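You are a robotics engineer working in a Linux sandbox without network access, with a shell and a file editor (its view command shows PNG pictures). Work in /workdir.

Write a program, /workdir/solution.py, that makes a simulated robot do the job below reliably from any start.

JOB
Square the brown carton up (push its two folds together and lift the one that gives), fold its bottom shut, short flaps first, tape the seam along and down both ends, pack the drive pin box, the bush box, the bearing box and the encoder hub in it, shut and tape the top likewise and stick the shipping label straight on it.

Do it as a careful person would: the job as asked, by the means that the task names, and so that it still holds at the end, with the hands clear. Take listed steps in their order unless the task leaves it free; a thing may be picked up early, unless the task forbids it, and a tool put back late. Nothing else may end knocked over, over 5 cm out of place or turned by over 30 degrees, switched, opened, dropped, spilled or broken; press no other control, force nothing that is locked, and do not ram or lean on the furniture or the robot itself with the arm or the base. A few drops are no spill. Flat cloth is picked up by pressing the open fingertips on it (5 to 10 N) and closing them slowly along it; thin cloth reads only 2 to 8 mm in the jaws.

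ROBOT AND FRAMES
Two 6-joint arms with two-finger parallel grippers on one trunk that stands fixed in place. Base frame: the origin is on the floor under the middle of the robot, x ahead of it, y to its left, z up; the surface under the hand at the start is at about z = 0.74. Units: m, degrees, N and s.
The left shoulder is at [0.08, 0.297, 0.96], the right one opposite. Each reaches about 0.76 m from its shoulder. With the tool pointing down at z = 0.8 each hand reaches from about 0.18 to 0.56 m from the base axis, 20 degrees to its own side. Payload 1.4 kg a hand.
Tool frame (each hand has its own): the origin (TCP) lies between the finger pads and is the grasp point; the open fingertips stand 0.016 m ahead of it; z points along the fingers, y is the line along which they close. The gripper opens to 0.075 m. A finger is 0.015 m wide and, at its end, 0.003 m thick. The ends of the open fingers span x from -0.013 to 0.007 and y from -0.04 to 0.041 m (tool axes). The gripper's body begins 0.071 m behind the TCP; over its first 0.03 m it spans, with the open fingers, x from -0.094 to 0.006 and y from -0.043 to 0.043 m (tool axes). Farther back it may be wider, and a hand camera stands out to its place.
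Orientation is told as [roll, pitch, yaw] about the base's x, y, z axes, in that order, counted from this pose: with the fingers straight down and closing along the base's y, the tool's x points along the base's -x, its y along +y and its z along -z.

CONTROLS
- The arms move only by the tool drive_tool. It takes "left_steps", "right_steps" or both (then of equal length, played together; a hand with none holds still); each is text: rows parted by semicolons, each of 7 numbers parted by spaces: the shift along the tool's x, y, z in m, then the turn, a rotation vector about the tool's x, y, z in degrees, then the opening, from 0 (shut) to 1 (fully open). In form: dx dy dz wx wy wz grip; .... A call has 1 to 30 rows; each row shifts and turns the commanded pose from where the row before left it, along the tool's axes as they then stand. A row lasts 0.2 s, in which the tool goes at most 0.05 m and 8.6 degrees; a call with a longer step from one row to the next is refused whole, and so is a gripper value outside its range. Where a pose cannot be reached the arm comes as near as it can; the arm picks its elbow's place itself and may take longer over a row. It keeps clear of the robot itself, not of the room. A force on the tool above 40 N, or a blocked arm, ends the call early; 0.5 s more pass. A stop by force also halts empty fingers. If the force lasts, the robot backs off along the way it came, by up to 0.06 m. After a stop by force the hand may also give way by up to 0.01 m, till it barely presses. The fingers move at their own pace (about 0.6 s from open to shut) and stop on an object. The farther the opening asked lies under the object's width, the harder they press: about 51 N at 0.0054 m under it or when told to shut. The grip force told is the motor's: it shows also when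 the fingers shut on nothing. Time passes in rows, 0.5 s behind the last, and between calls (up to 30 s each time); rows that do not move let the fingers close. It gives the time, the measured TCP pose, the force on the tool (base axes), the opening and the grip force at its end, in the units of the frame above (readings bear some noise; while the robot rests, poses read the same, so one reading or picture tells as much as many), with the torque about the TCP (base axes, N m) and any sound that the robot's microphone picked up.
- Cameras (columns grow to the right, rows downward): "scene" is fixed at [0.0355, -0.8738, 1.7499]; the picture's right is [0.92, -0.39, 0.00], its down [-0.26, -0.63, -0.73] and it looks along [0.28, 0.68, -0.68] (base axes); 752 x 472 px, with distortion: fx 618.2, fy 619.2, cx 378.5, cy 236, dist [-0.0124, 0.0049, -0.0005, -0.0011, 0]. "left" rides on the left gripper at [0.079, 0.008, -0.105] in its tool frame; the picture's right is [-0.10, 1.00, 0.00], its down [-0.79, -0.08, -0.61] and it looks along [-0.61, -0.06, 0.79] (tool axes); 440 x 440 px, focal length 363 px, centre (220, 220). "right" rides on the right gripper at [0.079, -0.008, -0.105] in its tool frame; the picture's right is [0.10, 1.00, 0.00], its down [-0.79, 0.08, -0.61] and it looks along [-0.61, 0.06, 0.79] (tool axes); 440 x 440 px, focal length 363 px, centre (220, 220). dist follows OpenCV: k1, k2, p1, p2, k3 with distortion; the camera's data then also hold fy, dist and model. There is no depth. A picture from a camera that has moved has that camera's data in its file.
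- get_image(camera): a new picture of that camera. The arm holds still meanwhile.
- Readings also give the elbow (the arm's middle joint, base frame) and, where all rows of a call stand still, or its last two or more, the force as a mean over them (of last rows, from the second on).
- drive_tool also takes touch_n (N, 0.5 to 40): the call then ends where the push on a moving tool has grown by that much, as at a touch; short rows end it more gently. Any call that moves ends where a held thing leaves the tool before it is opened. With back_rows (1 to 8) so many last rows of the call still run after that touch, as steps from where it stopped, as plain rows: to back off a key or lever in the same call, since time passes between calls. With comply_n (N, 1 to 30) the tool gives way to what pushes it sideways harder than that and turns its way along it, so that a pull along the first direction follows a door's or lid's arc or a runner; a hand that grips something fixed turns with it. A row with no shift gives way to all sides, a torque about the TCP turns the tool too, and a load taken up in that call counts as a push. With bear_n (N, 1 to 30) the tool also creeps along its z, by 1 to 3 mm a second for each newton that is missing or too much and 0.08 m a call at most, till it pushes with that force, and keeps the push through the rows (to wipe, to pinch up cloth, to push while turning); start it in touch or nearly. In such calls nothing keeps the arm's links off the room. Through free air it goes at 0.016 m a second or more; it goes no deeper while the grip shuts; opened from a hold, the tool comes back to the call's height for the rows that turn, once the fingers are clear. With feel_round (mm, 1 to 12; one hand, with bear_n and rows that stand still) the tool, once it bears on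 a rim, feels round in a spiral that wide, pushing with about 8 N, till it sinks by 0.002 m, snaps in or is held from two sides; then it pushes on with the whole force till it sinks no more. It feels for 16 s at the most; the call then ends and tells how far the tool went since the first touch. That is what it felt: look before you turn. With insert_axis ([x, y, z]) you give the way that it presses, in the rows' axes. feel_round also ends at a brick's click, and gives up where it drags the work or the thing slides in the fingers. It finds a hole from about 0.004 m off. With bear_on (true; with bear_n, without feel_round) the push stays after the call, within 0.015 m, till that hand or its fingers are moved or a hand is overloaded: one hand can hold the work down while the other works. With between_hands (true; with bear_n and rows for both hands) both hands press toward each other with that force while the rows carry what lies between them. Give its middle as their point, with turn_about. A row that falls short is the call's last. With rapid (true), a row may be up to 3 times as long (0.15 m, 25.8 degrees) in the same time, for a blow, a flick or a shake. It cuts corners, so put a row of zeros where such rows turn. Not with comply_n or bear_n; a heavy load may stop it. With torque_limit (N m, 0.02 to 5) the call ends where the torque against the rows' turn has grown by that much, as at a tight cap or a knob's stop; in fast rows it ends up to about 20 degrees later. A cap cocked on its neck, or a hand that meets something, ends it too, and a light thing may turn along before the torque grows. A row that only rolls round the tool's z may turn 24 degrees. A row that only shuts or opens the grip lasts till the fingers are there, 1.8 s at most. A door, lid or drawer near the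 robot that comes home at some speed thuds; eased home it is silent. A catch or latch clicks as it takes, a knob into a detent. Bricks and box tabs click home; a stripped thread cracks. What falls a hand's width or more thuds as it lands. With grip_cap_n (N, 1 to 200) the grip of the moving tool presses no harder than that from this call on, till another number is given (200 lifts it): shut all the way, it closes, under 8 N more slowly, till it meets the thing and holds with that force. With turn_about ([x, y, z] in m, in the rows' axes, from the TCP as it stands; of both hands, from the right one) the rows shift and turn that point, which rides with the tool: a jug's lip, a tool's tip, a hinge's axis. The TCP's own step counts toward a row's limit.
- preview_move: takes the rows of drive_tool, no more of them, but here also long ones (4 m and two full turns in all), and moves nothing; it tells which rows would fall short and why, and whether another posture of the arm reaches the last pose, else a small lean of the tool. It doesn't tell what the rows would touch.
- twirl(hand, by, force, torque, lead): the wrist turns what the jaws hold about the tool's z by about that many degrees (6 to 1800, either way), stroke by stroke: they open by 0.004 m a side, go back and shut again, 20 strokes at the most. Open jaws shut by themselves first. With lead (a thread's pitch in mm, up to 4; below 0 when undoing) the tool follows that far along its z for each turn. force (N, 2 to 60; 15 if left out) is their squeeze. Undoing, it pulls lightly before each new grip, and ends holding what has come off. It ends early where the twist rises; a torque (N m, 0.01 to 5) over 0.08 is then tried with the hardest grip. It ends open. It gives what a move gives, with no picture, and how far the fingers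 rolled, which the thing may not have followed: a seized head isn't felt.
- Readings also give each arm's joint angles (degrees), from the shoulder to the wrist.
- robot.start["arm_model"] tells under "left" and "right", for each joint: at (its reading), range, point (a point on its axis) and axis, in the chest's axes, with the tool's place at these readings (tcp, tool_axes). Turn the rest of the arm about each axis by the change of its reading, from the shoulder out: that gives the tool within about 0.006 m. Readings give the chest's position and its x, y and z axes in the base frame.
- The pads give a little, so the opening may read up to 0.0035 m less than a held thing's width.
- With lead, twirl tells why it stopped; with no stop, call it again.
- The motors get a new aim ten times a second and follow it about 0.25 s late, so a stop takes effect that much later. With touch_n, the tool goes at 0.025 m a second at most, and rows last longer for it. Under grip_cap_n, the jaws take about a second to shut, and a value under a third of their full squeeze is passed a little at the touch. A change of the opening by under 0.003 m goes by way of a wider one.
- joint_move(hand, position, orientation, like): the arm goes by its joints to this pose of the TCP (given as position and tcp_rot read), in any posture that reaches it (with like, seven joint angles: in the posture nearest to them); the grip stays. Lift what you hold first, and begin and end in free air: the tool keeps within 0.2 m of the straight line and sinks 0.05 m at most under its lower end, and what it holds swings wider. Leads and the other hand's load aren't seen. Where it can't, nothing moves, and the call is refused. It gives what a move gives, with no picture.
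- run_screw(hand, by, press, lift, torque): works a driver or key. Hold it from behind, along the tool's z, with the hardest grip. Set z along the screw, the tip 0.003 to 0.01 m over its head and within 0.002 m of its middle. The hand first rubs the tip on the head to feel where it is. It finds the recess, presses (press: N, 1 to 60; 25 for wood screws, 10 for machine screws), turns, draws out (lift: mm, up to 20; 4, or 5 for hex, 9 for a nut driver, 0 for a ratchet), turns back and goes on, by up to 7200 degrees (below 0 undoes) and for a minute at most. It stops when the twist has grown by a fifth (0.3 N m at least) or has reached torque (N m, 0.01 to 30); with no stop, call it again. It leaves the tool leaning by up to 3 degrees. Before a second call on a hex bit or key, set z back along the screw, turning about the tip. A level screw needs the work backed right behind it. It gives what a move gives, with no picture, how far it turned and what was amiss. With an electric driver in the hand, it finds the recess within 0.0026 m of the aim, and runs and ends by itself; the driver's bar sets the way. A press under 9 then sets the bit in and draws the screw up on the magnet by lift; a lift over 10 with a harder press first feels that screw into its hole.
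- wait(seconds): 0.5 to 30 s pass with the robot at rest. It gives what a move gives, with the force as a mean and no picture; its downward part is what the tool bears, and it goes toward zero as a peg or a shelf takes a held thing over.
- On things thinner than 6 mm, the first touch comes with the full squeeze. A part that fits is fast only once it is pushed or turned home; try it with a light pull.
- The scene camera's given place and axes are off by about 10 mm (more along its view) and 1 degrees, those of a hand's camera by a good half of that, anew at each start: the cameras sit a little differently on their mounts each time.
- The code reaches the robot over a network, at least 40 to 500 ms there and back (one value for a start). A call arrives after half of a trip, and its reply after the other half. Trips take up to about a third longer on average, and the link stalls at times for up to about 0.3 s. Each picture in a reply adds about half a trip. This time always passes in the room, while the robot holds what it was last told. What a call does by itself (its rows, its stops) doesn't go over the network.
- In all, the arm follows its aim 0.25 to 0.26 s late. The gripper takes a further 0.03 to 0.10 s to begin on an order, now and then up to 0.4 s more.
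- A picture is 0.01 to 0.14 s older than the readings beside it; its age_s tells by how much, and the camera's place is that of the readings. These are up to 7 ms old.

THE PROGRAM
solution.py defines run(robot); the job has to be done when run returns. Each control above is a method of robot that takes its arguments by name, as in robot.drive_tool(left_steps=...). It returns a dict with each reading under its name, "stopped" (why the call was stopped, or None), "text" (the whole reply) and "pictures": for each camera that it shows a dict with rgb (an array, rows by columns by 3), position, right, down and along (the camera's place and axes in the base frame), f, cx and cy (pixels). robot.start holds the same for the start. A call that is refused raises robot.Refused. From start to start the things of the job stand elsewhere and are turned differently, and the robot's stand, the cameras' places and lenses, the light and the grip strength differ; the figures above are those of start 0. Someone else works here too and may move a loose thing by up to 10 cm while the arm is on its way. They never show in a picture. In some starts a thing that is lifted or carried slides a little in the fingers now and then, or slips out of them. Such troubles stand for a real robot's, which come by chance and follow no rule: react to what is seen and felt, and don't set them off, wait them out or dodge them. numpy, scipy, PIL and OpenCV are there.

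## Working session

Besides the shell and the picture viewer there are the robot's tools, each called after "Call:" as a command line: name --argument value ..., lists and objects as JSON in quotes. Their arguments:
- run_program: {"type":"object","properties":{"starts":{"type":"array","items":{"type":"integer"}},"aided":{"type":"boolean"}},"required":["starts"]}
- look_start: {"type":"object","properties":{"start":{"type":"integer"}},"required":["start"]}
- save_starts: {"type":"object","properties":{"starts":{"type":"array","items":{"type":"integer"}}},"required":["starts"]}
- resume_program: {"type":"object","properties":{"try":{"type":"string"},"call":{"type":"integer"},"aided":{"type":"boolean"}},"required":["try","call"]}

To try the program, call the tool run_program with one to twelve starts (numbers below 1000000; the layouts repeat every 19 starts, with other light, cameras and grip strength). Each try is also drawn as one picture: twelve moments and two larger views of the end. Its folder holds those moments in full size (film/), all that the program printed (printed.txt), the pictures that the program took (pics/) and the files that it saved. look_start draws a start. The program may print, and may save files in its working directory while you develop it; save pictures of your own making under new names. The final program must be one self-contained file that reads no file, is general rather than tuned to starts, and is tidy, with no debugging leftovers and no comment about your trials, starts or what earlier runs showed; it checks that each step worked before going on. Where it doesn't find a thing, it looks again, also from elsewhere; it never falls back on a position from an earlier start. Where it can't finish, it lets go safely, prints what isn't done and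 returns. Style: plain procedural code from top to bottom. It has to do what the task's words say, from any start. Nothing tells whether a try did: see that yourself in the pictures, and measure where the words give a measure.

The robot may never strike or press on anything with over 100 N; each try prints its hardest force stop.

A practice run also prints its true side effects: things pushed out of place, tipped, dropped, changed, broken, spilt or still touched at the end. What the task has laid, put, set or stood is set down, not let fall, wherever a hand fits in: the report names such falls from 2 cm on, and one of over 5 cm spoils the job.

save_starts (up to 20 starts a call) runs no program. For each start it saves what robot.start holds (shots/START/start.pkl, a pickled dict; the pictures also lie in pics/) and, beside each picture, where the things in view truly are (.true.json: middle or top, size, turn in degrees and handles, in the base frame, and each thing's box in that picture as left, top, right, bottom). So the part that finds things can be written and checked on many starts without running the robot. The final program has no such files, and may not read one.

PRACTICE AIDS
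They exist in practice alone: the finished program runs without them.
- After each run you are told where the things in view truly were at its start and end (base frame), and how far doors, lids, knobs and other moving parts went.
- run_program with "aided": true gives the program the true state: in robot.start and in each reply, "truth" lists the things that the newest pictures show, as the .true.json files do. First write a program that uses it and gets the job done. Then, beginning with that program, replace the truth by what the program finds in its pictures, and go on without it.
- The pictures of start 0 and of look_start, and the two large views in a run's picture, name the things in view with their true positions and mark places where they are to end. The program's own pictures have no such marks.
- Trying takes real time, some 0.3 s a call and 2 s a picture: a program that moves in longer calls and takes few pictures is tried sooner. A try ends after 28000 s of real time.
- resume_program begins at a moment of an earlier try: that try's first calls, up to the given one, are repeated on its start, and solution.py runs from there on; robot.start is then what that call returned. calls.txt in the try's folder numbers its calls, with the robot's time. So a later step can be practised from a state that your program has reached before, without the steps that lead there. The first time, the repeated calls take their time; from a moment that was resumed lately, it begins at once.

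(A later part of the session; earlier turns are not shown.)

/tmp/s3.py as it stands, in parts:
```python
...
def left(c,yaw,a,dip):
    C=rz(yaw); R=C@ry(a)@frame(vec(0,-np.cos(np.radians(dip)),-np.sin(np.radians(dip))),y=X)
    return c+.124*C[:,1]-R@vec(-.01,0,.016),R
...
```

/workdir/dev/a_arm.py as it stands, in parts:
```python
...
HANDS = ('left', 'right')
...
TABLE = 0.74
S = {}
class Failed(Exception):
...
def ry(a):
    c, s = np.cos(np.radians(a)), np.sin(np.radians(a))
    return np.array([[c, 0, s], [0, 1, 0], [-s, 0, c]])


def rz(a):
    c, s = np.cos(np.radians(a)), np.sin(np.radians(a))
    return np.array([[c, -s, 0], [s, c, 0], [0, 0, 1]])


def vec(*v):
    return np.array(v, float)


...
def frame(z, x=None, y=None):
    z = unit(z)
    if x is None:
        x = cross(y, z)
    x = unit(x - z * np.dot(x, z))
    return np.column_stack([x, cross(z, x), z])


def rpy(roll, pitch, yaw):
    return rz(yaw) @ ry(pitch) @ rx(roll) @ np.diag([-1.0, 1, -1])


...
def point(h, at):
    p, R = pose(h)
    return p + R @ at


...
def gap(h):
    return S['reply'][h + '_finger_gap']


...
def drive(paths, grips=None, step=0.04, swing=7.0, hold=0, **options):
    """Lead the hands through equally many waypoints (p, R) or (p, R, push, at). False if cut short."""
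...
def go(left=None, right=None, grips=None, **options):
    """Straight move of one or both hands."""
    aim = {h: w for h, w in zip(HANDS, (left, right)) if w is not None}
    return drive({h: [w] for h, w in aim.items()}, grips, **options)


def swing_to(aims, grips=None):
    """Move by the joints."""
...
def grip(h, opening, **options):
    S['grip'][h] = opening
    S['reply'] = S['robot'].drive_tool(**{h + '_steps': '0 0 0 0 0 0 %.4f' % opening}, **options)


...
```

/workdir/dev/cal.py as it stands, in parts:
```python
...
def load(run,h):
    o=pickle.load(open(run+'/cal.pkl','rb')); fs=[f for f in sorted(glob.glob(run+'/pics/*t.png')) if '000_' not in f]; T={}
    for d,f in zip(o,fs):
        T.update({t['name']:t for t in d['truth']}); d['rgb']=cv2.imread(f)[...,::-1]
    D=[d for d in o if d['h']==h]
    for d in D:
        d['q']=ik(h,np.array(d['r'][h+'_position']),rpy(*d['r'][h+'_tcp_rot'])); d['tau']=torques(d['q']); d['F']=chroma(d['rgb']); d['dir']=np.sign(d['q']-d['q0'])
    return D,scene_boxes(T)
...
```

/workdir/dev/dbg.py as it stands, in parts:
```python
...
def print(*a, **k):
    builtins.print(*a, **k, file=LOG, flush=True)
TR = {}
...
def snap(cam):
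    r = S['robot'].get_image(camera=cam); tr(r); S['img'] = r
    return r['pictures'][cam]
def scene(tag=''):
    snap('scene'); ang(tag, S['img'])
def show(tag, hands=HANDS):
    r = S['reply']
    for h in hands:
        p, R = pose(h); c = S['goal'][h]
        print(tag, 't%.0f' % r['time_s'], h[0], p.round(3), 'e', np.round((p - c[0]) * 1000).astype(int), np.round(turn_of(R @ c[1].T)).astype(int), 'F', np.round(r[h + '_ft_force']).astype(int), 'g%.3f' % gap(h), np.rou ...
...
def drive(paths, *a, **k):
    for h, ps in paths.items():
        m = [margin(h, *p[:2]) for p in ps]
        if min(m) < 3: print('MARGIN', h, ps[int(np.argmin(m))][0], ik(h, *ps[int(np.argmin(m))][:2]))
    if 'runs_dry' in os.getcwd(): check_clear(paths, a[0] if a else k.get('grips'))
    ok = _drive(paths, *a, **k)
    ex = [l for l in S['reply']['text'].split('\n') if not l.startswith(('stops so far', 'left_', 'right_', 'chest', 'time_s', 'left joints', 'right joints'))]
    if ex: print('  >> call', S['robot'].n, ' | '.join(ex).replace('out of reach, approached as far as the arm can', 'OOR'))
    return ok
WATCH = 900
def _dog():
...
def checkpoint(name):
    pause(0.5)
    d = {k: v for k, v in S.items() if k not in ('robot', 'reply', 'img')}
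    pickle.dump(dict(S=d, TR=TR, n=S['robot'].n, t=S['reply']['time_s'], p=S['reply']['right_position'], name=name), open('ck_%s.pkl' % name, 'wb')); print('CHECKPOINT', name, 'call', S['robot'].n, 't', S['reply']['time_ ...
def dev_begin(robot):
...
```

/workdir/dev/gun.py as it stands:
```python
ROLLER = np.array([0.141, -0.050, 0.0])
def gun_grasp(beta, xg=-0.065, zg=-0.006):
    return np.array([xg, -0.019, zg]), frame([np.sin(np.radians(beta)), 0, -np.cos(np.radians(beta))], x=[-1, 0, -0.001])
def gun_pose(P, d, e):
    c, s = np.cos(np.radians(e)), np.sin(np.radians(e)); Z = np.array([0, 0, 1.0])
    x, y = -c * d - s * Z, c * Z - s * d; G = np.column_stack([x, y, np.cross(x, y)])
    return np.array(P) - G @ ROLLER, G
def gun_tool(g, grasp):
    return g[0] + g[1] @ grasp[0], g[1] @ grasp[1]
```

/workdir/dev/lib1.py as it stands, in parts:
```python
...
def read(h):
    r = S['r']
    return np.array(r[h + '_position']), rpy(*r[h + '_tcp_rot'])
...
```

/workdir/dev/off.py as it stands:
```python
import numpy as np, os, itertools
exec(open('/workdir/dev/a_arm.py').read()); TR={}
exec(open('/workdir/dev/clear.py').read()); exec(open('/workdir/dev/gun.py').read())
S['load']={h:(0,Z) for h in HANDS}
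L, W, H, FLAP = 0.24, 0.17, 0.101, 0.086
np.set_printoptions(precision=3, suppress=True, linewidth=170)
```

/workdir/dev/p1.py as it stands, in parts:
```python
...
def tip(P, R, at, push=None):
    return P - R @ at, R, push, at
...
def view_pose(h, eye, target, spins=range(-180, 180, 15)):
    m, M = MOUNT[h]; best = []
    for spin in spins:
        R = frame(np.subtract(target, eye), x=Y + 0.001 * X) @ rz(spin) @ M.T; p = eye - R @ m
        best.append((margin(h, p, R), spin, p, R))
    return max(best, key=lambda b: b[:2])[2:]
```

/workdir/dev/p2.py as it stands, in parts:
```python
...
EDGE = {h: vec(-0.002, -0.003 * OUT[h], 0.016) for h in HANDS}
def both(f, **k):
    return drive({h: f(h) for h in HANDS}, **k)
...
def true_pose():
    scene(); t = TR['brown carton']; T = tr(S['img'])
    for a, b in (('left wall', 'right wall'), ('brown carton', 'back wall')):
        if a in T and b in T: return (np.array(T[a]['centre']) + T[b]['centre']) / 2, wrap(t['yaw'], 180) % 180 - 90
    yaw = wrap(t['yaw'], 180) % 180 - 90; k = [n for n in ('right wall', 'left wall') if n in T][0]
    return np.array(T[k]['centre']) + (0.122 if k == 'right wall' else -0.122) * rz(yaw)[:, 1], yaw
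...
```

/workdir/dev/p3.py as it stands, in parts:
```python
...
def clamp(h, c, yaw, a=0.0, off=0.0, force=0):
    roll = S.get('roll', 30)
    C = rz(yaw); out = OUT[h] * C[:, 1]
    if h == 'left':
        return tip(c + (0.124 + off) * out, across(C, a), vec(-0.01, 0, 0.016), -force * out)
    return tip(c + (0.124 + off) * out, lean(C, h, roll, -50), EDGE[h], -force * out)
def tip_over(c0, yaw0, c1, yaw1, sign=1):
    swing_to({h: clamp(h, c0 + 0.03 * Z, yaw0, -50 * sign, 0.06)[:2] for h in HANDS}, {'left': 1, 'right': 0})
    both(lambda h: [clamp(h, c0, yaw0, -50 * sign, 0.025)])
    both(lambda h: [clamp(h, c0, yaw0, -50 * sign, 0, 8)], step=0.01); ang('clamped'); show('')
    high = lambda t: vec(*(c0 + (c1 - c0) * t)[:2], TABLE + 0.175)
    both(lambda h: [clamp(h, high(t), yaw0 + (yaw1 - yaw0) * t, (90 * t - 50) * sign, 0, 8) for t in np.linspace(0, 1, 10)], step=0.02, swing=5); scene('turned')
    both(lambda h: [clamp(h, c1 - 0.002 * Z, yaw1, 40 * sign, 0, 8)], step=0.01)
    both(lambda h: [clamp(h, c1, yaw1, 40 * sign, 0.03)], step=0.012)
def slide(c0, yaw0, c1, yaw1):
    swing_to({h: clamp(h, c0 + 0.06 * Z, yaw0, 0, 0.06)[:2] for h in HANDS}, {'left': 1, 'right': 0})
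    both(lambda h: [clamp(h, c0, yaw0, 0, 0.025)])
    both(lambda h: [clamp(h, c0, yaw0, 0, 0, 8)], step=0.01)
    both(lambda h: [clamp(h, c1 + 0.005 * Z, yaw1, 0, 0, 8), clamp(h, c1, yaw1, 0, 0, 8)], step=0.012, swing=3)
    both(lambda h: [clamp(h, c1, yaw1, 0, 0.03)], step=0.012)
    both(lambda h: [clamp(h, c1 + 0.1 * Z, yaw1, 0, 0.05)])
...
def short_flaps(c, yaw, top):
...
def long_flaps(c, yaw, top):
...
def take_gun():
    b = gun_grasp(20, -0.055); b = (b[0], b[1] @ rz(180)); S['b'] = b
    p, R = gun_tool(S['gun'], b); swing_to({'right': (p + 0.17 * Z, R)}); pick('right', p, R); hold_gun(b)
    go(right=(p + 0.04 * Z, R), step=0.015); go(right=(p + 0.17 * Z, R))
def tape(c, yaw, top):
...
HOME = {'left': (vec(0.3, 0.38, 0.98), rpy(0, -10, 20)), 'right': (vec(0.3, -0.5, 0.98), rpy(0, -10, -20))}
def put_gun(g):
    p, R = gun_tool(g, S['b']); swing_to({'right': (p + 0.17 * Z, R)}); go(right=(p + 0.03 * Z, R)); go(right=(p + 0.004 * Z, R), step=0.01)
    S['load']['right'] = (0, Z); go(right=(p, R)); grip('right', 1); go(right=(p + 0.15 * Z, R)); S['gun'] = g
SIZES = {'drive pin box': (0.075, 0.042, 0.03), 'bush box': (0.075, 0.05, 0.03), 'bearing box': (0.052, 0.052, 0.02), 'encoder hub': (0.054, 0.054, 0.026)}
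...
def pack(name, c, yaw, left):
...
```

```bash
cd /workdir && ./L | grep -v wall; ./M 4 0.85 '1,8p' right
```

```text
pre [0.49, 0.13, 0.815] -90.0 0 [0.076, 0.114, 0.0] [0.814, 0.816] gap 0.0229
at [0.49, 0.13, 0.815] -90.0 0 [0.076, 0.114, 0.0] [0.814, 0.816] gap 0.0229
 t16 l [0.432 0.135 0.824] e [-1  3  1] [0 0 1] F [-2  0  1] g0.023 [ 44  31 142 -49 128 -65]
shut [0.493, 0.13, 0.823] -90.0 0 [0.076, 0.114, 0.0] [0.815, 0.832] gap 0.0
up2 [0.491, 0.128, 0.828] -91.0 12 [0.076, 0.114, 0.0] [0.815, 0.841] gap 0.0
up5 [0.486, 0.129, 0.843] -91.0 31 [0.076, 0.114, 0.0] [0.815, 0.871] gap 0.0
up11 [0.457, 0.127, 0.894] -91.0 42 [0.076, 0.114, 0.0] [0.858, 0.929] gap 0.0
CHECKPOINT label call 23 t 25.4
```

View /workdir/v/a.png

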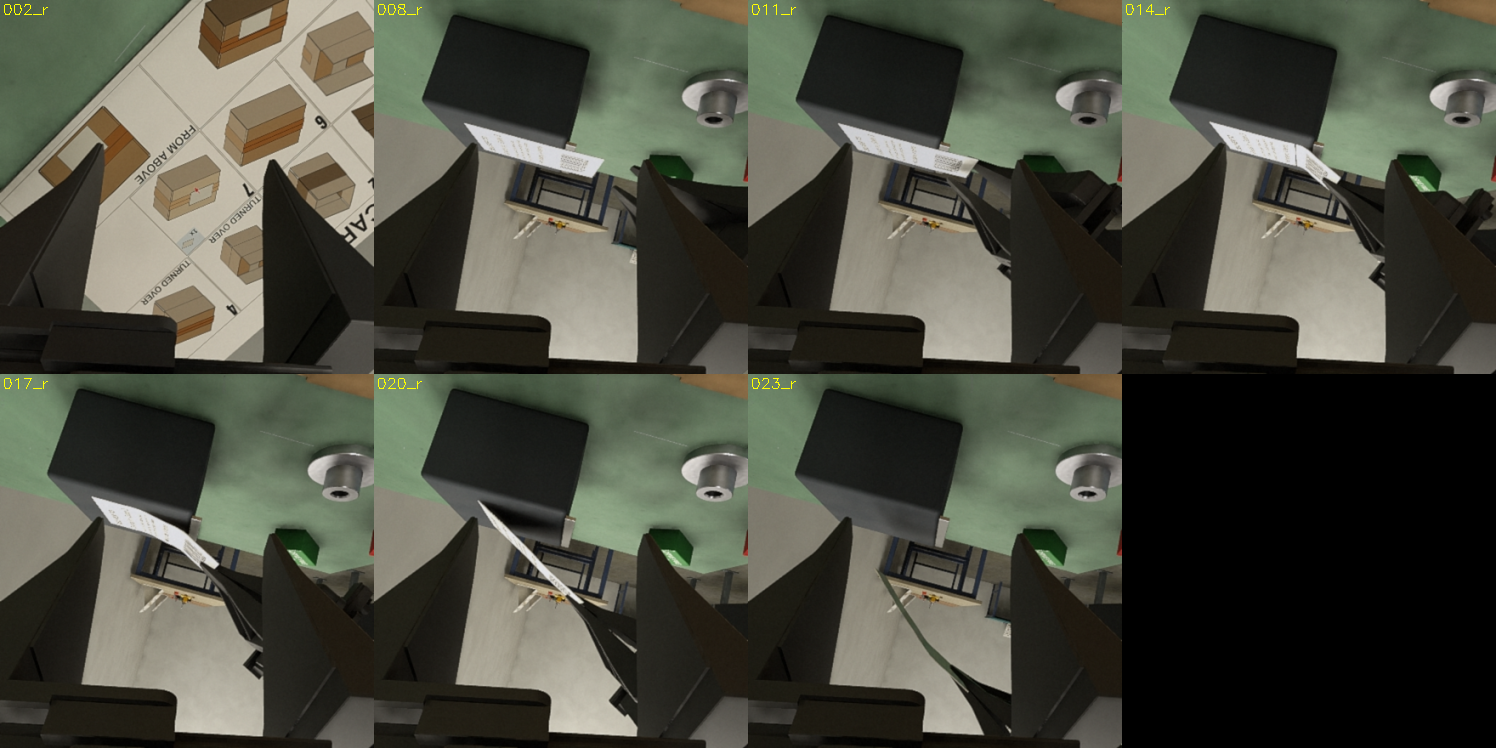

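```bash
cd /workdir && cat > dev/f12.py <<'E'
def label_tool(P, yaw, dip):
    C = rz(yaw); return tip(P, frame(C @ ry(dip) @ X, x=C[:, 1]), vec(-0.002, 0, 0.016))[:2]
def lab(tag):
    scene(); t = TR['shipping label']; print(tag, t['centre'], t['yaw'], t['tilt'], t.get('foot_top_z'), 'gap', gap('left'), point('left', vec(0, 0, .016)), S['reply']['text'].split('\n')[0][:60])
def run(robot):
    ck = dev_begin(robot); S['obst'] = {}
    swing_to({'right': HOME['right']})
    yaw = -70; C = rz(yaw); n = C[:, 0]; E = vec(0.385, -0.135, 0.752); dip = 33
    arc = lambda a, r: label_tool(E - r * (C @ ry(a) @ X), yaw, dip)
    w = arc(48, 0.097); swing_to({'left': (w[0] + 0.04 * Z, w[1])}); lab('over')
    go(left=w, step=0.008); lab('touch')
    drive({'left': [arc(a, 0.097) for a in (40, 30, 20)]}, step=0.006); lab('half')
    drive({'left': [arc(a, 0.098) for a in (10, 3)]}, step=0.006); lab('down')
    R = rz(yaw + 90) @ rpy(30, -15, 0); rub = lambda s, z, f=0: tip(E - s * n + z * Z, R, EDGE['right'], -f * Z)
    swing_to({'right': rub(0.01, 0.06)[:2]}, {'right': 0}); go(right=rub(0.01, 0.015)); go(right=rub(0.008, 0, 6), step=0.006); lab('press')
    go(right=rub(0.055, 0, 6), step=0.008); lab('rub')
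    grip('left', 0.15); lab('open')
    go(left=arc(3, 0.112), step=0.005); lab('back'); go(left=arc(3, 0.135), step=0.005); lab('back2')
    w = arc(3, 0.15); go(left=(w[0] + 0.06 * Z, w[1])); lab('off')
    go(right=rub(0.11, 0, 6), step=0.008); lab('rub2'); go(right=rub(0.11, 0.05)); swing_to(HOME); lab('end')
    swing_to({'left': view_pose('left', vec(0.33, 0.05, 0.85), E - 0.05 * n)}, {'left': 1}); snap('left')
E
./mk.sh dev/a_arm.py dev/dbg.py dev/clear.py dev/gun.py dev/p1.py dev/p2.py dev/p3.py dev/f12.py; ./D 16 runs/039_start16/ck_label.pkl
```

```text
dry ok t=45
HIT call 6 {'left shipping label': -2}
HIT call 22 {'left shipping label': 0}
HIT call 27 {'left shipping label': -7}
HIT call 29 {'left shipping label': -2}
```

Call:
resume_program --try "039_start16" --call 23 --aided true

```text
start 16: the program ran to its end; ended at 70 s after 32 calls; force stops 1, the hardest at 40 N; side effects: spares label is still touched; picture: runs/040_start16/film.png
truly, at the start (base frame, m): brown carton middle [0.375, -0.115, 0.742], turned -90.0 degrees; drive pin box middle [0.316, 0.285, 0.755], turned 128.0 degrees; brown carton inside top [0.33, -0.115, 0.828], turned -90.0 degrees; bush box middle [0.241, 0.154, 0.755], turned -159.0 degrees; bearing box middle [0.274, 0.041, 0.75], turned -92.0 degrees; encoder hub middle [0.36, 0.08, 0.753], turned -90.0 degrees; shipping label middle [0.49, 0.13, 0.815], turned -90.0 degrees; brown carton front bottom flap middle [0.281, -0.115, 0.742], turned to 0.0 degrees (shut 90.0, open 0.0); brown carton left bottom flap middle [0.285, -0.08, 0.749], turned to 0.0 degrees (shut 90.0, open 0.0); brown carton left wall middle [0.375, -0.08, 0.749], turned to 2.0 degrees (shut 90.0, open 0.0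); brown carton back bottom flap middle [0.281, -0.285, 0.752], turned to 0.0 degrees (shut 90.0, open 0.0); brown carton back wall middle [0.375, -0.285, 0.752], turned to 178.0 degrees (shut 90.0, open 0.0); brown carton left top flap middle [0.465, -0.08, 0.749], turned to 0.0 degrees (shut 90.0, open 0.0); brown carton front top flap middle [0.469, -0.115, 0.742], turned to 0.0 degrees (shut 90.0, open 0.0); label feeder middle [0.516, 0.13, 0.777], turned -90.0 degrees; brown carton right bottom flap middle [0.285, -0.32, 0.745], turned to -0.0 degrees (shut 90.0, open 0.0)
truly, at the end (base frame, m): drive pin box middle [0.316, 0.285, 0.755], turned 128.0 degrees; brown carton inside top [0.317, -0.056, 0.828], turned -89.0 degrees; bush box middle [0.241, 0.154, 0.755], turned -159.0 degrees; shipping label middle [0.348, -0.024, 0.751], turned -159.0 degrees; brown carton left wall middle [0.361, -0.021, 0.748], turned to 2.0 degrees (shut 90.0, open 0.0); brown carton left bottom flap middle [0.271, -0.022, 0.748], turned to 0.1 degrees (shut 90.0, open 0.0); brown carton left top flap middle [0.451, -0.02, 0.749], turned to 0.0 degrees (shut 90.0, open 0.0); brown carton front bottom flap middle [0.267, -0.057, 0.742], turned to 0.1 degrees (shut 90.0, open 0.0); brown carton front top flap middle [0.455, -0.055, 0.742], turned to 0.1 degrees (shut 90.0, open 0.0); brown carton back wall middle [0.363, -0.226, 0.752], turned to 178.0 degrees (shut 90.0, open 0.0); brown carton back bottom flap middle [0.269, -0.227, 0.751], turned to 0.0 degrees (shut 90.0, open 0.0); brown carton back top flap middle [0.457, -0.225, 0.752], turned to 0.0 degrees (shut 90.0, open 0.0); brown carton right wall middle [0.364, -0.261, 0.745], turned to 2.0 degrees (shut 90.0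, open 0.0); label feeder middle [0.516, 0.13, 0.777], turned -90.0 degrees; red tape gun middle [0.394, -0.513, 0.769], turned 5.0 degrees; brown carton right bottom flap middle [0.274, -0.262, 0.745], turned to 0.0 degrees (shut 90.0, open 0.0)
truly, parts that move: brown carton front bottom flap turns from 90 (shut) to 0 (open) degrees: 0 at the start, 0 to 0.1 on the way, 0.1 at the end; brown carton left bottom flap turns from 90 (shut) to 0 (open) degrees: 0 at the start, 0 to 0.1 on the way, 0.1 at the end; brown carton left wall turns from 90 (shut) to 0 (open) degrees: 2 at the start, 2 to 2 on the way, 2 at the end; brown carton back bottom flap turns from 90 (shut) to 0 (open) degrees: 0 at the start, 0 to 0 on the way, 0 at the end; brown carton back wall turns from 90 (shut) to 0 (open) degrees: 178 at the start, 178 to 178 on the way, 178 at the end; brown carton left top flap turns from 90 (shut) to 0 (open) degrees: 0 at the start, 0 to 0 on the way, 0 at the end; brown carton front top flap turns from 90 (shut) to 0 (open) degrees: 0 at the start, 0 to 0.1 on the way, 0.1 at the end; brown carton right bottom flap turns from 90 (shut) to 0 (open) degrees: -0 at the start, -0 to -0 on the way, 0 at the end
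```

```bash
cd /workdir && ./L | grep -v wall; CROP=290,170,490,370 ./M 5 0.7 '1,15p'
```

```text
RESUME ../039_start16/ck_label.pkl 0.01 25.4
over [0.37, -0.099, 0.831] -160.0 45 [0.792, 0.87] gap 0.0 [ 0.365 -0.068  0.862] time_s: 31.9
touch [0.37, -0.101, 0.791] -160.0 46 [0.752, 0.83] gap 0.0 [ 0.363 -0.071  0.822] time_s: 33.9
half [0.363, -0.088, 0.772] -160.0 19 [0.752, 0.791] gap 0.0 [ 0.355 -0.047  0.783] time_s: 36.7
down [0.364, -0.086, 0.76] -160.0 2 [0.749, 0.771] gap 0.0 [ 0.354 -0.044  0.763] time_s: 38.6
press [0.364, -0.086, 0.76] -161.0 2 [0.749, 0.771] gap 0.0 [ 0.355 -0.044  0.763] time_s: 44.8
CUT stopped in row 7 (right hand): the force on the tool passed its limit at 40 N (the readings are from after the stop); the commanded pose is now the measured one []
rub [0.364, -0.086, 0.76] -161.0 2 [0.749, 0.771] gap 0.0 [ 0.354 -0.045  0.764] time_s: 49.3
open [0.364, -0.084, 0.758] -161.0 2 [0.749, 0.766] gap 0.011 [ 0.354 -0.045  0.764] time_s: 50.7
back [0.363, -0.082, 0.751] -160.0 2 [0.748, 0.753] gap 0.011 [ 0.349 -0.028  0.756] time_s: 52.4
back2 [0.363, -0.082, 0.751] -160.0 2 [0.748, 0.753] gap 0.011 [ 0.34  -0.006  0.756] time_s: 54.4
off [0.363, -0.082, 0.751] -160.0 2 [0.748, 0.753] gap 0.011 [0.341 0.003 0.827] time_s: 55.7
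rub2 [0.348, -0.023, 0.751] -159.0 2 [0.748, 0.753] gap 0.011 [0.337 0.006 0.82 ] time_s: 58.8
end [0.348, -0.023, 0.751] -159.0 2 [0.748, 0.753] gap 0.011 [0.305 0.382 0.963] time_s: 65.8
```

View /workdir/v/a.png

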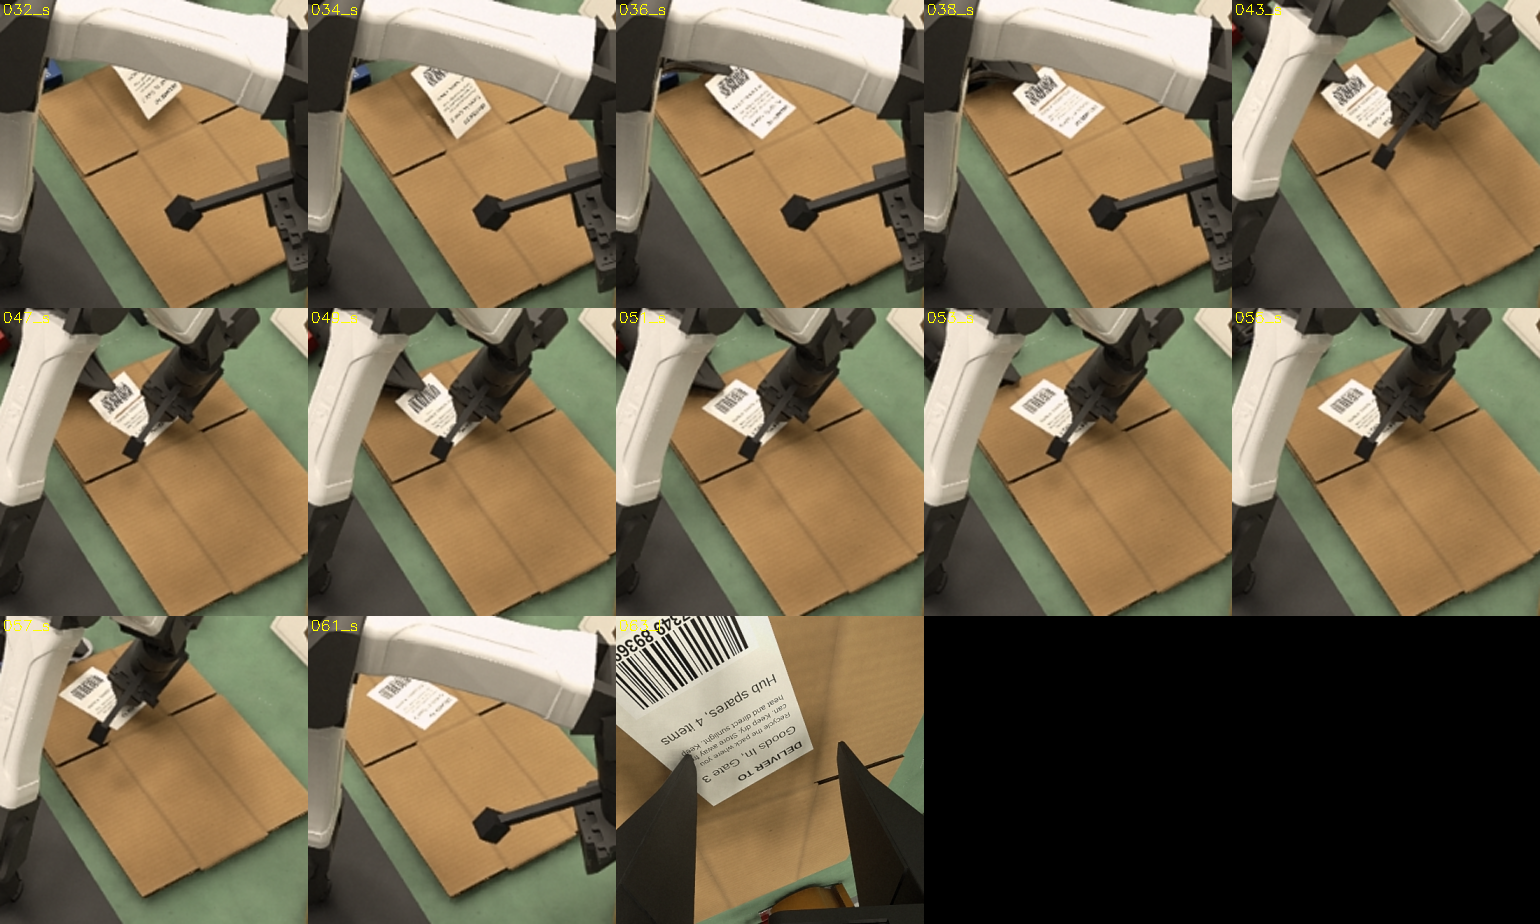

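```bash
cd /workdir; cat > dev/f13.py <<'E'
def label_tool(P, yaw, dip):
    C = rz(yaw); return tip(P, frame(C @ ry(dip) @ X, x=C[:, 1]), vec(-0.002, 0, 0.016))[:2]
def lab(tag):
    scene(); t = TR['shipping label']; print(tag, t['centre'], t['yaw'], t['tilt'], t.get('foot_top_z'))
def label(c, cyaw):
    t = TR['shipping label']; yaw = t['yaw'] + 90; C = rz(yaw); n = C[:, 0]; e = np.array(t['centre']) - 0.057 * n
    swing_to({'left': label_tool(e - 0.04 * n + 0.05 * Z, yaw, 35)}, {'left': 0.3}); go(left=label_tool(e - 0.02 * n + 0.004 * Z, yaw, 28), step=0.02)
    go(left=label_tool(e + 0.015 * n, yaw, 28), step=0.008); grip('left', 0)
    drive({'left': [label_tool(e + 0.015 * n + 0.05 * Z, yaw, 28), label_tool(e - 0.01 * n + 0.13 * Z, yaw, 28)]}, step=0.008); lab('up')
    yaw = cyaw - 90; C = rz(yaw); n = C[:, 0]; E = vec(c[0], c[1], TABLE + 0.109) + rz(cyaw) @ vec(-0.042, -0.025, 0)
    arc = lambda a, r: label_tool(E - r * (C @ ry(a) @ X), yaw, 28)
    w = arc(48, 0.097); swing_to({'left': (w[0] + 0.03 * Z, w[1])}); go(left=w, step=0.008); lab('touch')
    drive({'left': [arc(a, 0.097) for a in (40, 30, 20, 10, 4)]}, step=0.006); lab('down')
    R = rz(cyaw) @ rpy(12, -10, 0); dab = lambda s, z, f=0: tip(E - s * n + z * Z, R, vec(-0.002, 0, 0.016), -f * Z)
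    swing_to({'right': dab(0.01, 0.05)[:2]}, {'right': 0.4})
    def dabs(ss): drive({'right': [w for s in ss for w in (dab(s, 0.012), dab(s, -0.003, 6), dab(s, -0.003, 6), dab(s, 0.012))]}, step=0.007)
    dabs((0.01, 0.03)); go(right=dab(0.03, -0.003, 6), step=0.007); lab('press'); show('')
    grip('left', 0.15); go(left=arc(4, 0.135), step=0.005); w = arc(4, 0.16); go(left=(w[0] + 0.06 * Z, w[1])); lab('off'); swing_to({'left': HOME['left']}, {'left': 1})
    dabs((0.03, 0.05, 0.07, 0.088, 0.105)); go(right=dab(0.105, 0.07)); swing_to(HOME, {'left': 1, 'right': 1}); lab('end')
def run(robot):
    ck = first = dev_begin(robot); top = TABLE + 0.188; S['obst'] = {}; dry = 'runs_dry' in os.getcwd()
    spot, Y1, aside = vec(0.40, -0.19, 0), 31, vec(0.37, -0.28, 0)
    get = lambda s=spot: (s, Y1 if s is spot else 12) if dry else true_pose()
    flat = lambda c, z: vec(c[0], c[1], TABLE + z)
    if ck == 'short':
        c, yaw = get(); print(c, yaw); long_flaps(c, yaw, top); take_gun(); ck = 'gun'; checkpoint('gun')
    if ck == 'gun':
        c, yaw = get(); print(c, yaw); tape(c, yaw, top); put_gun(S['gun']); swing_to({'right': HOME['right']}); ck = 'taped'; checkpoint(ck)
    if ck == 'taped':
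        c, yaw = get(); print(c, yaw)
        tip_over(flat(c, 0.123), yaw, flat(aside, 0.089), 12); scene()
        tip_over(flat(aside, 0.089), 12, flat(aside, 0.068), 12); scene()
        both(lambda h: [clamp(h, flat(aside, 0.17), 12, 20, 0.05)]); swing_to(HOME); ck = 'upright'; checkpoint(ck)
    top = TABLE + 0.105
    if ck == 'upright':
        c, yaw = get(aside); print(c, yaw); left = list(SIZES)
        for name in list(left):
            pack(name, c, yaw, left); left.remove(name)
        swing_to(HOME); ck = 'packed'; checkpoint(ck)
    if ck == 'packed':
        c, yaw = get(aside); print(c, yaw); slide(flat(c, 0.07), yaw, flat(spot, 0.07), Y1)
        c, yaw = get(); print(c, yaw); short_flaps(c, yaw, top); ck = 'short2'; checkpoint(ck)
    if ck == 'short2':
        c, yaw = get(); print(c, yaw); long_flaps(c, yaw, top); take_gun(); ck = 'gun2'; checkpoint(ck)
    if ck == 'gun2':
        c, yaw = get(); print(c, yaw); tape(c, yaw, top); put_gun(S['gun']); swing_to({'right': HOME['right']}); ck = 'taped2'; checkpoint(ck); scene()
    if ck == 'taped2':
        c, yaw = get(); print(c, yaw); label(c, yaw)
        swing_to({'left': view_pose('left', vec(0.29, 0.12, 0.95), vec(0.33, -0.1, 0.82))}); snap('left')
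E
sed -i 's/WATCH = 900/WATCH = 1300/' dev/dbg.py
python3 - <<'E'
s=open('/workdir/dev/dbg.py').read()
s=s.replace("    if ex: print(","    if not ok and 'runs_dry' not in os.getcwd(): scene('cut'); raise Failed('cut')\n    if ex: print(")
open('/workdir/dev/dbg.py','w').write(s)
E
./mk.sh dev/a_arm.py dev/dbg.py dev/clear.py dev/gun.py dev/p1.py dev/p2.py dev/p3.py dev/f13.py; ./D 16 runs/034_start16/ck_short.pkl
```

```text
dry ok t=584
HIT call 165 {'right encoder hub': -3}
```

Call:
resume_program --try "034_start16" --call 51 --aided true

```text
start 16: the program crashed; ended at 409 s after 174 calls; force stops 0; side effects: none; picture: runs/041_start16/film.png
truly, at the start (base frame, m): brown carton middle [0.375, -0.115, 0.742], turned -90.0 degrees; drive pin box middle [0.316, 0.285, 0.755], turned 128.0 degrees; brown carton inside top [0.33, -0.115, 0.828], turned -90.0 degrees; bush box middle [0.241, 0.154, 0.755], turned -159.0 degrees; bearing box middle [0.274, 0.041, 0.75], turned -92.0 degrees; encoder hub middle [0.36, 0.08, 0.753], turned -90.0 degrees; shipping label middle [0.49, 0.13, 0.815], turned -90.0 degrees; brown carton front bottom flap middle [0.281, -0.115, 0.742], turned to 0.0 degrees (shut 90.0, open 0.0); brown carton left bottom flap middle [0.285, -0.08, 0.749], turned to 0.0 degrees (shut 90.0, open 0.0); brown carton left wall middle [0.375, -0.08, 0.749], turned to 2.0 degrees (shut 90.0, open 0.0); brown carton back bottom flap middle [0.281, -0.285, 0.752], turned to 0.0 degrees (shut 90.0, open 0.0); brown carton back wall middle [0.375, -0.285, 0.752], turned to 178.0 degrees (shut 90.0, open 0.0); brown carton left top flap middle [0.465, -0.08, 0.749], turned to 0.0 degrees (shut 90.0, open 0.0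); brown carton front top flap middle [0.469, -0.115, 0.742], turned to 0.0 degrees (shut 90.0, open 0.0); label feeder middle [0.516, 0.13, 0.777], turned -90.0 degrees; brown carton right bottom flap middle [0.285, -0.32, 0.745], turned to -0.0 degrees (shut 90.0, open 0.0)
truly, at the end (base frame, m): brown carton middle [0.447, -0.257, 0.792], turned -79.0 degrees; drive pin box middle [0.395, -0.27, 0.762], turned 101.0 degrees; bearing box middle [0.337, -0.277, 0.787], turned -169.0 degrees; encoder hub middle [0.36, 0.081, 0.753], turned -89.0 degrees; shipping label middle [0.49, 0.13, 0.815], turned -90.0 degrees; label feeder middle [0.516, 0.13, 0.777], turned -90.0 degrees; brown carton left wall middle [0.338, -0.157, 0.792], turned to 88.6 degrees (shut 90.0, open 0.0); brown carton left top flap middle [0.338, -0.157, 0.882], turned to 0.0 degrees (shut 90.0, open 0.0); brown carton left bottom flap middle [0.348, -0.199, 0.746], turned to 90.0 degrees (shut 90.0, open 0.0); brown carton front bottom flap middle [0.405, -0.266, 0.742], turned to 90.3 degrees (shut 90.0, open 0.0); brown carton front top flap middle [0.447, -0.257, 0.886], turned to 0.1 degrees (shut 90.0, open 0.0); brown carton back bottom flap middle [0.32, -0.287, 0.742], turned to 90.3 degrees (shut 90.0, open 0.0); brown carton back wall middle [0.278, -0.296, 0.792], turned to 91.4 degrees (shut 90.0, open 0.0); brown carton back top flap middle [0.278, -0.296, 0.886], turned to 0.0 degrees (shut 90.0, open 0.0); brown carton right bottom flap middle [0.377, -0.354, 0.746], turned to 90.0 degrees (shut 90.0, open 0.0)
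truly, parts that move: brown carton front bottom flap turns from 90 (shut) to 0 (open) degrees: 0 at the start, -0.7 to 90.8 on the way, 90.3 at the end; brown carton left bottom flap turns from 90 (shut) to 0 (open) degrees: 0 at the start, 0 to 105.8 on the way, 90 at the end; brown carton left wall turns from 90 (shut) to 0 (open) degrees: 2 at the start, 2 to 88.6 on the way, 88.6 at the end; brown carton back bottom flap turns from 90 (shut) to 0 (open) degrees: 0 at the start, -1.3 to 90.5 on the way, 90.3 at the end; brown carton back wall turns from 90 (shut) to 0 (open) degrees: 178 at the start, 91.4 to 178 on the way, 91.4 at the end; brown carton left top flap turns from 90 (shut) to 0 (open) degrees: 0 at the start, 0 to 0 on the way, 0 at the end; brown carton front top flap turns from 90 (shut) to 0 (open) degrees: 0 at the start, -0.2 to 4.8 on the way, 0.1 at the end; brown carton right bottom flap turns from 90 (shut) to 0 (open) degrees: -0 at the start, -0 to 106 on the way, 90 at the end
Traceback (most recent call last):
  File "solution.py", line 725, in run
    pack(name, c, yaw, left); left.remove(name)
    ~~~~^^^^^^^^^^^^^^^^^^^^
  File "solution.py", line 686, in pack
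    swing_to({'right': over}); carry_up('right', name, p, R, 0); go(right=(p + 0.1 * Z, R)); swing_to({'right': over}); swing_to({'right': high(q, Q)})
                                                                 ~~^^^^^^^^^^^^^^^^^^^^^^^^
  File "solution.py", line 276, in go
    return drive({h: [w] for h, w in aim.items()}, grips, **options)
  File "solution.py", line 331, in drive
    if not ok and 'runs_dry' not in os.getcwd(): scene('cut'); raise Failed('cut')
                                                               ^^^^^^^^^^^^^^^^^^^
<run_path>.Failed: cut
```

```bash
cd /workdir; ./L 220 | tail -42; ls runs/041_start16/pics | tail -16
```

```text
 t224 r [ 0.456 -0.309  0.87 ] e [-1  0  1] [1 0 0] F [ 6 -9  0] g0.000 [-19  34  96  51  33 -67]
    turned wall 89 bot[lrfb] 98,94,91,90 top 0,0,0,? ([0.378, -0.277, 0.992], -79.0, 176)
     wall 89 bot[lrfb] 98,93,?,90 top 0,0,?,? ([0.379, -0.273, 0.915], -78.0, 180)
    clamped wall 89 bot[lrfb] 98,93,?,90 top 0,0,0,? ([0.386, -0.277, 0.915], -78.0, 180)
 t241 l [ 0.341 -0.147  0.841] e [ 2 -7 11] [-3 -1 -1] F [-5 15  7] g0.075 [ 67  39 124 -55 105 -49]
 t241 r [ 0.388 -0.414  0.836] e [1 0 1] [ 1 -1  0] F [  2 -11   2] g0.000 [-40  26 117  34  33 -64]
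    turned wall 89 bot[lrfb] 97,93,90,90 top 0,0,?,1 ([0.453, -0.26, 0.898], -79.0, 93)
     wall 89 bot[lrfb] 96,93,90,90 top 0,0,?,1 
CHECKPOINT upright call 131 t 257.9
     wall 89 bot[lrfb] ?,93,90,90 top 0,0,0,1 ([0.447, -0.257, 0.792], -79.0, 90)
[ 0.363 -0.276  0.792] 11.0
     wall 89 bot[lrfb] ?,93,90,90 top 0,0,0,1 ([0.447, -0.257, 0.792], -79.0, 90)
drive pin box [0.316 0.285] 128.0 -9 308.0
relay 1.0351144304229958 [ 0.25 -0.06] 20
grasp drive pin box left 0.0418
     wall 89 bot[lrfb] ?,93,90,90 top 0,0,0,1 ([0.447, -0.257, 0.792], -79.0, 90)
grasp drive pin box right 0.0418
     wall 89 bot[lrfb] 90,90,90,90 top 0,0,0,1 ([0.447, -0.257, 0.792], -79.0, 90)
drive pin box [0.033 0.    0.022] 101.0 0
     wall 89 bot[lrfb] 90,?,90,90 top 0,0,0,1 ([0.447, -0.257, 0.792], -79.0, 90)
bush box [0.241 0.154] -159.0 0.6099874401764058 21.0
relay 1.0351144304229958 [ 0.25 -0.06] 20
grasp bush box left 0.0473
     wall 89 bot[lrfb] ?,90,90,90 top ?,0,0,1 ([0.447, -0.257, 0.792], -79.0, 90)
grasp bush box right 0.0473
     wall 89 bot[lrfb] 90,?,90,90 top 0,0,0,1 ([0.447, -0.257, 0.792], -79.0, 90)
bush box [-0.071  0.235  0.015] -160.0 0
     wall 89 bot[lrfb] 90,?,?,90 top 0,0,0,1 ([0.447, -0.257, 0.792], -79.0, 90)
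bearing box [0.274 0.041] -92.0 1.035241743135693 -2.0
grasp bearing box right 0.0515
     wall 89 bot[lrfb] ?,?,90,90 top 0,0,0,0 ([0.447, -0.257, 0.792], -79.0, 90)
bearing box [-0.025  0.004  0.047] -169.0 0
     wall 89 bot[lrfb] 90,?,?,90 top 0,0,0,0 ([0.447, -0.257, 0.792], -79.0, 90)
encoder hub [0.36 0.08] -90.0 1.023657536682221 150.0
grasp encoder hub right 0.0251
CUT stopped in row 2 (right hand): the held thing left the tool; the commanded pose is now the measured one []
    cut wall 89 bot[lrfb] 90,?,90,90 top 0,?,0,0 ([0.447, -0.257, 0.792], -79.0, 90)
    return drive({h: [w] for h, w in aim.items()}, grips, **options)
  File "solution.py", line 331, in drive
    if not ok and 'runs_dry' not in os.getcwd(): scene('cut'); raise Failed('cut')
                                                               ^^^^^^^^^^^^^^^^^^^
<run_path>.Failed: cut
211_scene.json
211_scene.png
227_scene.json
227_scene.png
228_right.json
228_right.png
229_scene.json
229_scene.png
245_scene.json
245_scene.png
246_right.json
246_right.png
247_scene.json
247_scene.png
258_scene.json
258_scene.png
```

```bash
cd /workdir
cat dev/cam.py dev/col.py | head -70; cat > /tmp/s.py <<'E'
exec(open('/workdir/dev/off.py').read())
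import pickle
for n in range(0,19):
    st=pickle.load(open(f'/workdir/shots/{n}/start.pkl','rb')); o=[]
    for h in HANDS:
        pic=st['pictures'][h]; p=np.array(st[h+'_position']); R=rpy(*st[h+'_tcp_rot'])
        m=R.T@(np.array(pic['position'])-p); a=R.T@np.array(pic['along']); r=R.T@np.array(pic['right'])
        o.append('%s %s %.3f f%.0f'%((m*1000).round(0),a,r[0],pic['f']))
    print(n,*o)
print({k:v for k,v in st['pictures']['scene'].items() if k!='rgb'}, {k:v for k,v in pic.items() if k!='rgb'})
E
OMP_NUM_THREADS=1 timeout 100 python3 /tmp/s.py; python3 - <<'E'
import cv2,numpy as np
ims=[cv2.resize(cv2.imread(f'/workdir/shots/{n}/pics/000_{h}.png'),(260,260),interpolation=cv2.INTER_AREA) for n in (0,1,3,5,7,9,12,15,18) for h in ('left','right')]
cv2.imwrite('/workdir/v/a.png',np.vstack([np.hstack(ims[i:i+6]) for i in range(0,18,6)]))
E
```

```text
def project(c, P):
    P = np.atleast_2d(P) - c['position']
    d = P @ c['along']; x = P @ c['right'] / d; y = P @ c['down'] / d
    if 'dist' in c:
        k1, k2, p1, p2, k3 = c['dist']; r2 = x * x + y * y; g = 1 + k1 * r2 + k2 * r2 ** 2 + k3 * r2 ** 3
        x, y = x * g + 2 * p1 * x * y + p2 * (r2 + 2 * x * x), y * g + p1 * (r2 + 2 * y * y) + 2 * p2 * x * y
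    return np.column_stack([c['cx'] + c['f'] * x, c['cy'] + c.get('fy', c['f']) * y])
def hand_balls(gap):
    b = []
    for s in (-1, 1):
        for z, t in ((0.015, 0.003), (0.0, 0.006), (-0.015, 0.009), (-0.03, 0.016), (-0.045, 0.023), (-0.06, 0.03), (-0.075, 0.03)):
            b += [(0.005, s * gap / 2, z, 0.001), (0.005, s * (gap / 2 + t), z, 0.001)]
        for x, z, t in ((-0.01, 0.015, 0.003), (-0.021, 0.003, 0.005), (-0.032, -0.01, 0.007), (-0.044, -0.023, 0.01), (-0.055, -0.035, 0.013), (-0.078, -0.052, 0.018), (-0.1, -0.062, 0.022), (-0.05, -0.065, 0.03)):
            b += [(x, s * gap / 2, z, 0.001), (x, s * (gap / 2 + t), z, 0.001)]
    b += [(x, y, -0.083, 0.013) for x in (-0.088, -0.065, -0.04, -0.01) for y in (-0.033, 0, 0.033)]
    b += [(-0.044, 0, z, 0.031) for z in (-0.11, -0.13, -0.15, -0.17, -0.185)]
    b += [(x, 0, -0.125, 0.009) for x in (0.0, 0.02, 0.04, 0.06)] + [(0.086, 0, -0.118, 0.02)]
    return np.array(b)
def arm_balls(h, p, R, gap=0.0):
    q = ik(h, np.asarray(p, float), R)
    if q is None:
        return None
    b = hand_balls(gap); b[:, :3] = b[:, :3] @ R.T + p
    p2, p3, p4, p5 = fk('right', q)[2]
    up3 = rz(q[0]) @ ry(q[1] + q[2] - 90)[:, 2]; up4 = rz(q[0]) @ ry(q[1] + q[2] + q[3] - 90)[:, 2]
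    c = [(*(p5 + 0.065 * up4), 0.04), (*((p4 + p5) / 2 + 0.04 * up4), 0.035), (*p4, 0.038), (*p3, 0.05)]
    c += [(*(p4 + t * (p3 + 0.06 * up3 - p4)), 0.035) for t in np.linspace(0.15, 1, 6)]
    c += [(*(p2 + t * (p3 - p2)), 0.04) for t in np.linspace(0.2, 0.8, 4)]
    c = np.array(c)
    if h == 'left':
        c[:, 1] *= -1
    return np.vstack([b, c])
def box_gap(balls, box):
    c, R, half = box
    d = np.abs((balls[:, :3] - c) @ R) - half
    return (np.linalg.norm(np.maximum(d, 0), axis=1) + np.minimum(d.max(axis=1), 0) - balls[:, 3]).min()
def balls_gap(a, b):
    return (np.linalg.norm(a[:, None, :3] - b[None, :, :3], axis=2) - a[:, None, 3] - b[None, :, 3]).min()
PLATE = (np.array([0.0, 0.0, 0.87]), np.eye(3), np.array([0.125, 0.40, 0.027]))
def jgo(h, p, R, g=None, rate=6):
    q = ik(h, np.asarray(p, float), R); q0 = ik(h, *S['cmd'][h])
    n = int(np.abs(q - q0).max() / rate) + 2
    while True:
        ps = [fk(h, q0 + (q - q0) * i / n)[:2] for i in range(n + 1)]
        if all(nsteps(a, b, 0.048, 8.4) == 1 for a, b in zip(ps, ps[1:])): break
        n += 1
    return play({h: ps[1:]}, None if g is None else {h: g})
def settle(hands, n=1):
    goal = {h: S['cmd'][h] for h in hands}
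    for k in range(n):
        t = {}
        for h in hands:
            p, R = meas(h); c = S['cmd'][h]
            t[h] = (c[0] + goal[h][0] - p, goal[h][1] @ R.T @ c[1])
        play({h: [t[h]] for h in hands})
def jgo2(t, grips=None, rate=7):
    q0 = {h: ik(h, *S['cmd'][h]) for h in t}; q1 = {h: ik(h, np.asarray(t[h][0], float), t[h][1]) for h in t}
    n0 = int(max(np.abs(q1[h] - q0[h]).max() for h in t) / rate) + 1
    for n in range(n0, n0 + 80):
        ps = {h: [fk(h, q0[h] + (q1[h] - q0[h]) * i / n)[:2] for i in range(n + 1)] for h in t}
        if all(nsteps(a, b, 0.047, 8.2) == 1 for h in t for a, b in zip(ps[h], ps[h][1:])): break
    return play({h: ps[h][1:] for h in t}, grips)
0 [  80.    7. -105.] [-0.608 -0.063  0.792] -0.099 f363 [  80.   -9. -105.] [-0.608  0.057  0.792] 0.097 f363
1 [  79.    8. -105.] [-0.609 -0.059  0.791] -0.097 f363 [  78.   -7. -105.] [-0.609  0.06   0.791] 0.099 f363
2 [  79.    7. -105.] [-0.609 -0.06   0.791] -0.097 f363 [  78.   -8. -105.] [-0.609  0.059  0.791] 0.097 f363
3 [  79.    8. -105.] [-0.608 -0.057  0.792] -0.096 f363 [  78.   -7. -105.] [-0.609  0.062  0.791] 0.099 f363
4 [  79.    8. -105.] [-0.609 -0.06   0.791] -0.097 f363 [  80.   -7. -105.] [-0.609  0.059  0.791] 0.098 f363
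5 [  79.    7. -105.] [-0.609 -0.06   0.791] -0.096 f363 [  78.   -8. -105.] [-0.608  0.059  0.792] 0.098 f363
6 [  80.    8. -105.] [-0.609 -0.06   0.791] -0.098 f363 [  81.   -8. -105.] [-0.609  0.06   0.791] 0.098 f363
7 [  80.    8. -105.] [-0.609 -0.06   0.791] -0.097 f363 [  81.   -7. -105.] [-0.609  0.059  0.791] 0.096 f363
8 [  79.    8. -105.] [-0.61 -0.06  0.79] -0.096 f363 [  80.   -7. -105.] [-0.609  0.058  0.791] 0.097 f363
9 [  79.    8. -105.] [-0.609 -0.06   0.791] -0.098 f363 [  78.   -7. -105.] [-0.609  0.059  0.791] 0.096 f363
10 [  79.    8. -105.] [-0.608 -0.06   0.792] -0.098 f363 [  78.   -8. -105.] [-0.609  0.059  0.791] 0.097 f363
11 [  79.    8. -105.] [-0.609 -0.061  0.791] -0.098 f363 [  79.   -7. -105.] [-0.609  0.058  0.791] 0.097 f363
12 [  79.    8. -105.] [-0.609 -0.058  0.791] -0.097 f363 [  80.   -7. -105.] [-0.61  0.06  0.79] 0.097 f363
13 [  79.    8. -104.] [-0.609 -0.061  0.791] -0.097 f363 [  79.   -9. -105.] [-0.61   0.06   0.791] 0.098 f363
14 [  79.    7. -105.] [-0.61  -0.059  0.791] -0.097 f363 [  79.   -9. -105.] [-0.61   0.061  0.79 ] 0.098 f363
15 [  79.    8. -105.] [-0.611 -0.061  0.789] -0.100 f363 [  79.   -6. -105.] [-0.61   0.059  0.79 ] 0.095 f363
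16 [  79.    8. -105.] [-0.609 -0.059  0.791] -0.097 f363 [  79.   -9. -105.] [-0.609  0.06   0.791] 0.098 f363
17 [  79.    8. -105.] [-0.607 -0.06   0.792] -0.098 f363 [  81.   -9. -104.] [-0.608  0.059  0.792] 0.097 f363
18 [  80.    8. -105.] [-0.608 -0.06   0.791] -0.097 f363 [  79.   -9. -105.] [-0.608  0.059  0.792] 0.098 f363
{'position': array([ 0.025, -0.83 ,  1.386]), 'right': array([ 0.832, -0.555,  0.   ]), 'down': array([-0.321, -0.481, -0.816]), 'along': array([ 0.453,  0.678, -0.578]), 'f': 618.2, 'cx': 378.5, 'cy': 236.0, 'fy': 619.2, 'dist': array([-0.012,  0.005, -0.001, -0.001,  0.   ]), 'model': 'radial', 'age_s': 0.115} {'position': array([ 0.232, -0.253,  1.06 ]), 'right': array([-0.107,  0.994,  0.005]), 'down': array([0.785, 0.081, 0.614]), 'along': array([ 0.61 ,  0.07 , -0.789]), 'f': 363.0, 'cx': 220.0, 'cy': 220.0, 'age_s': 0.121}
```

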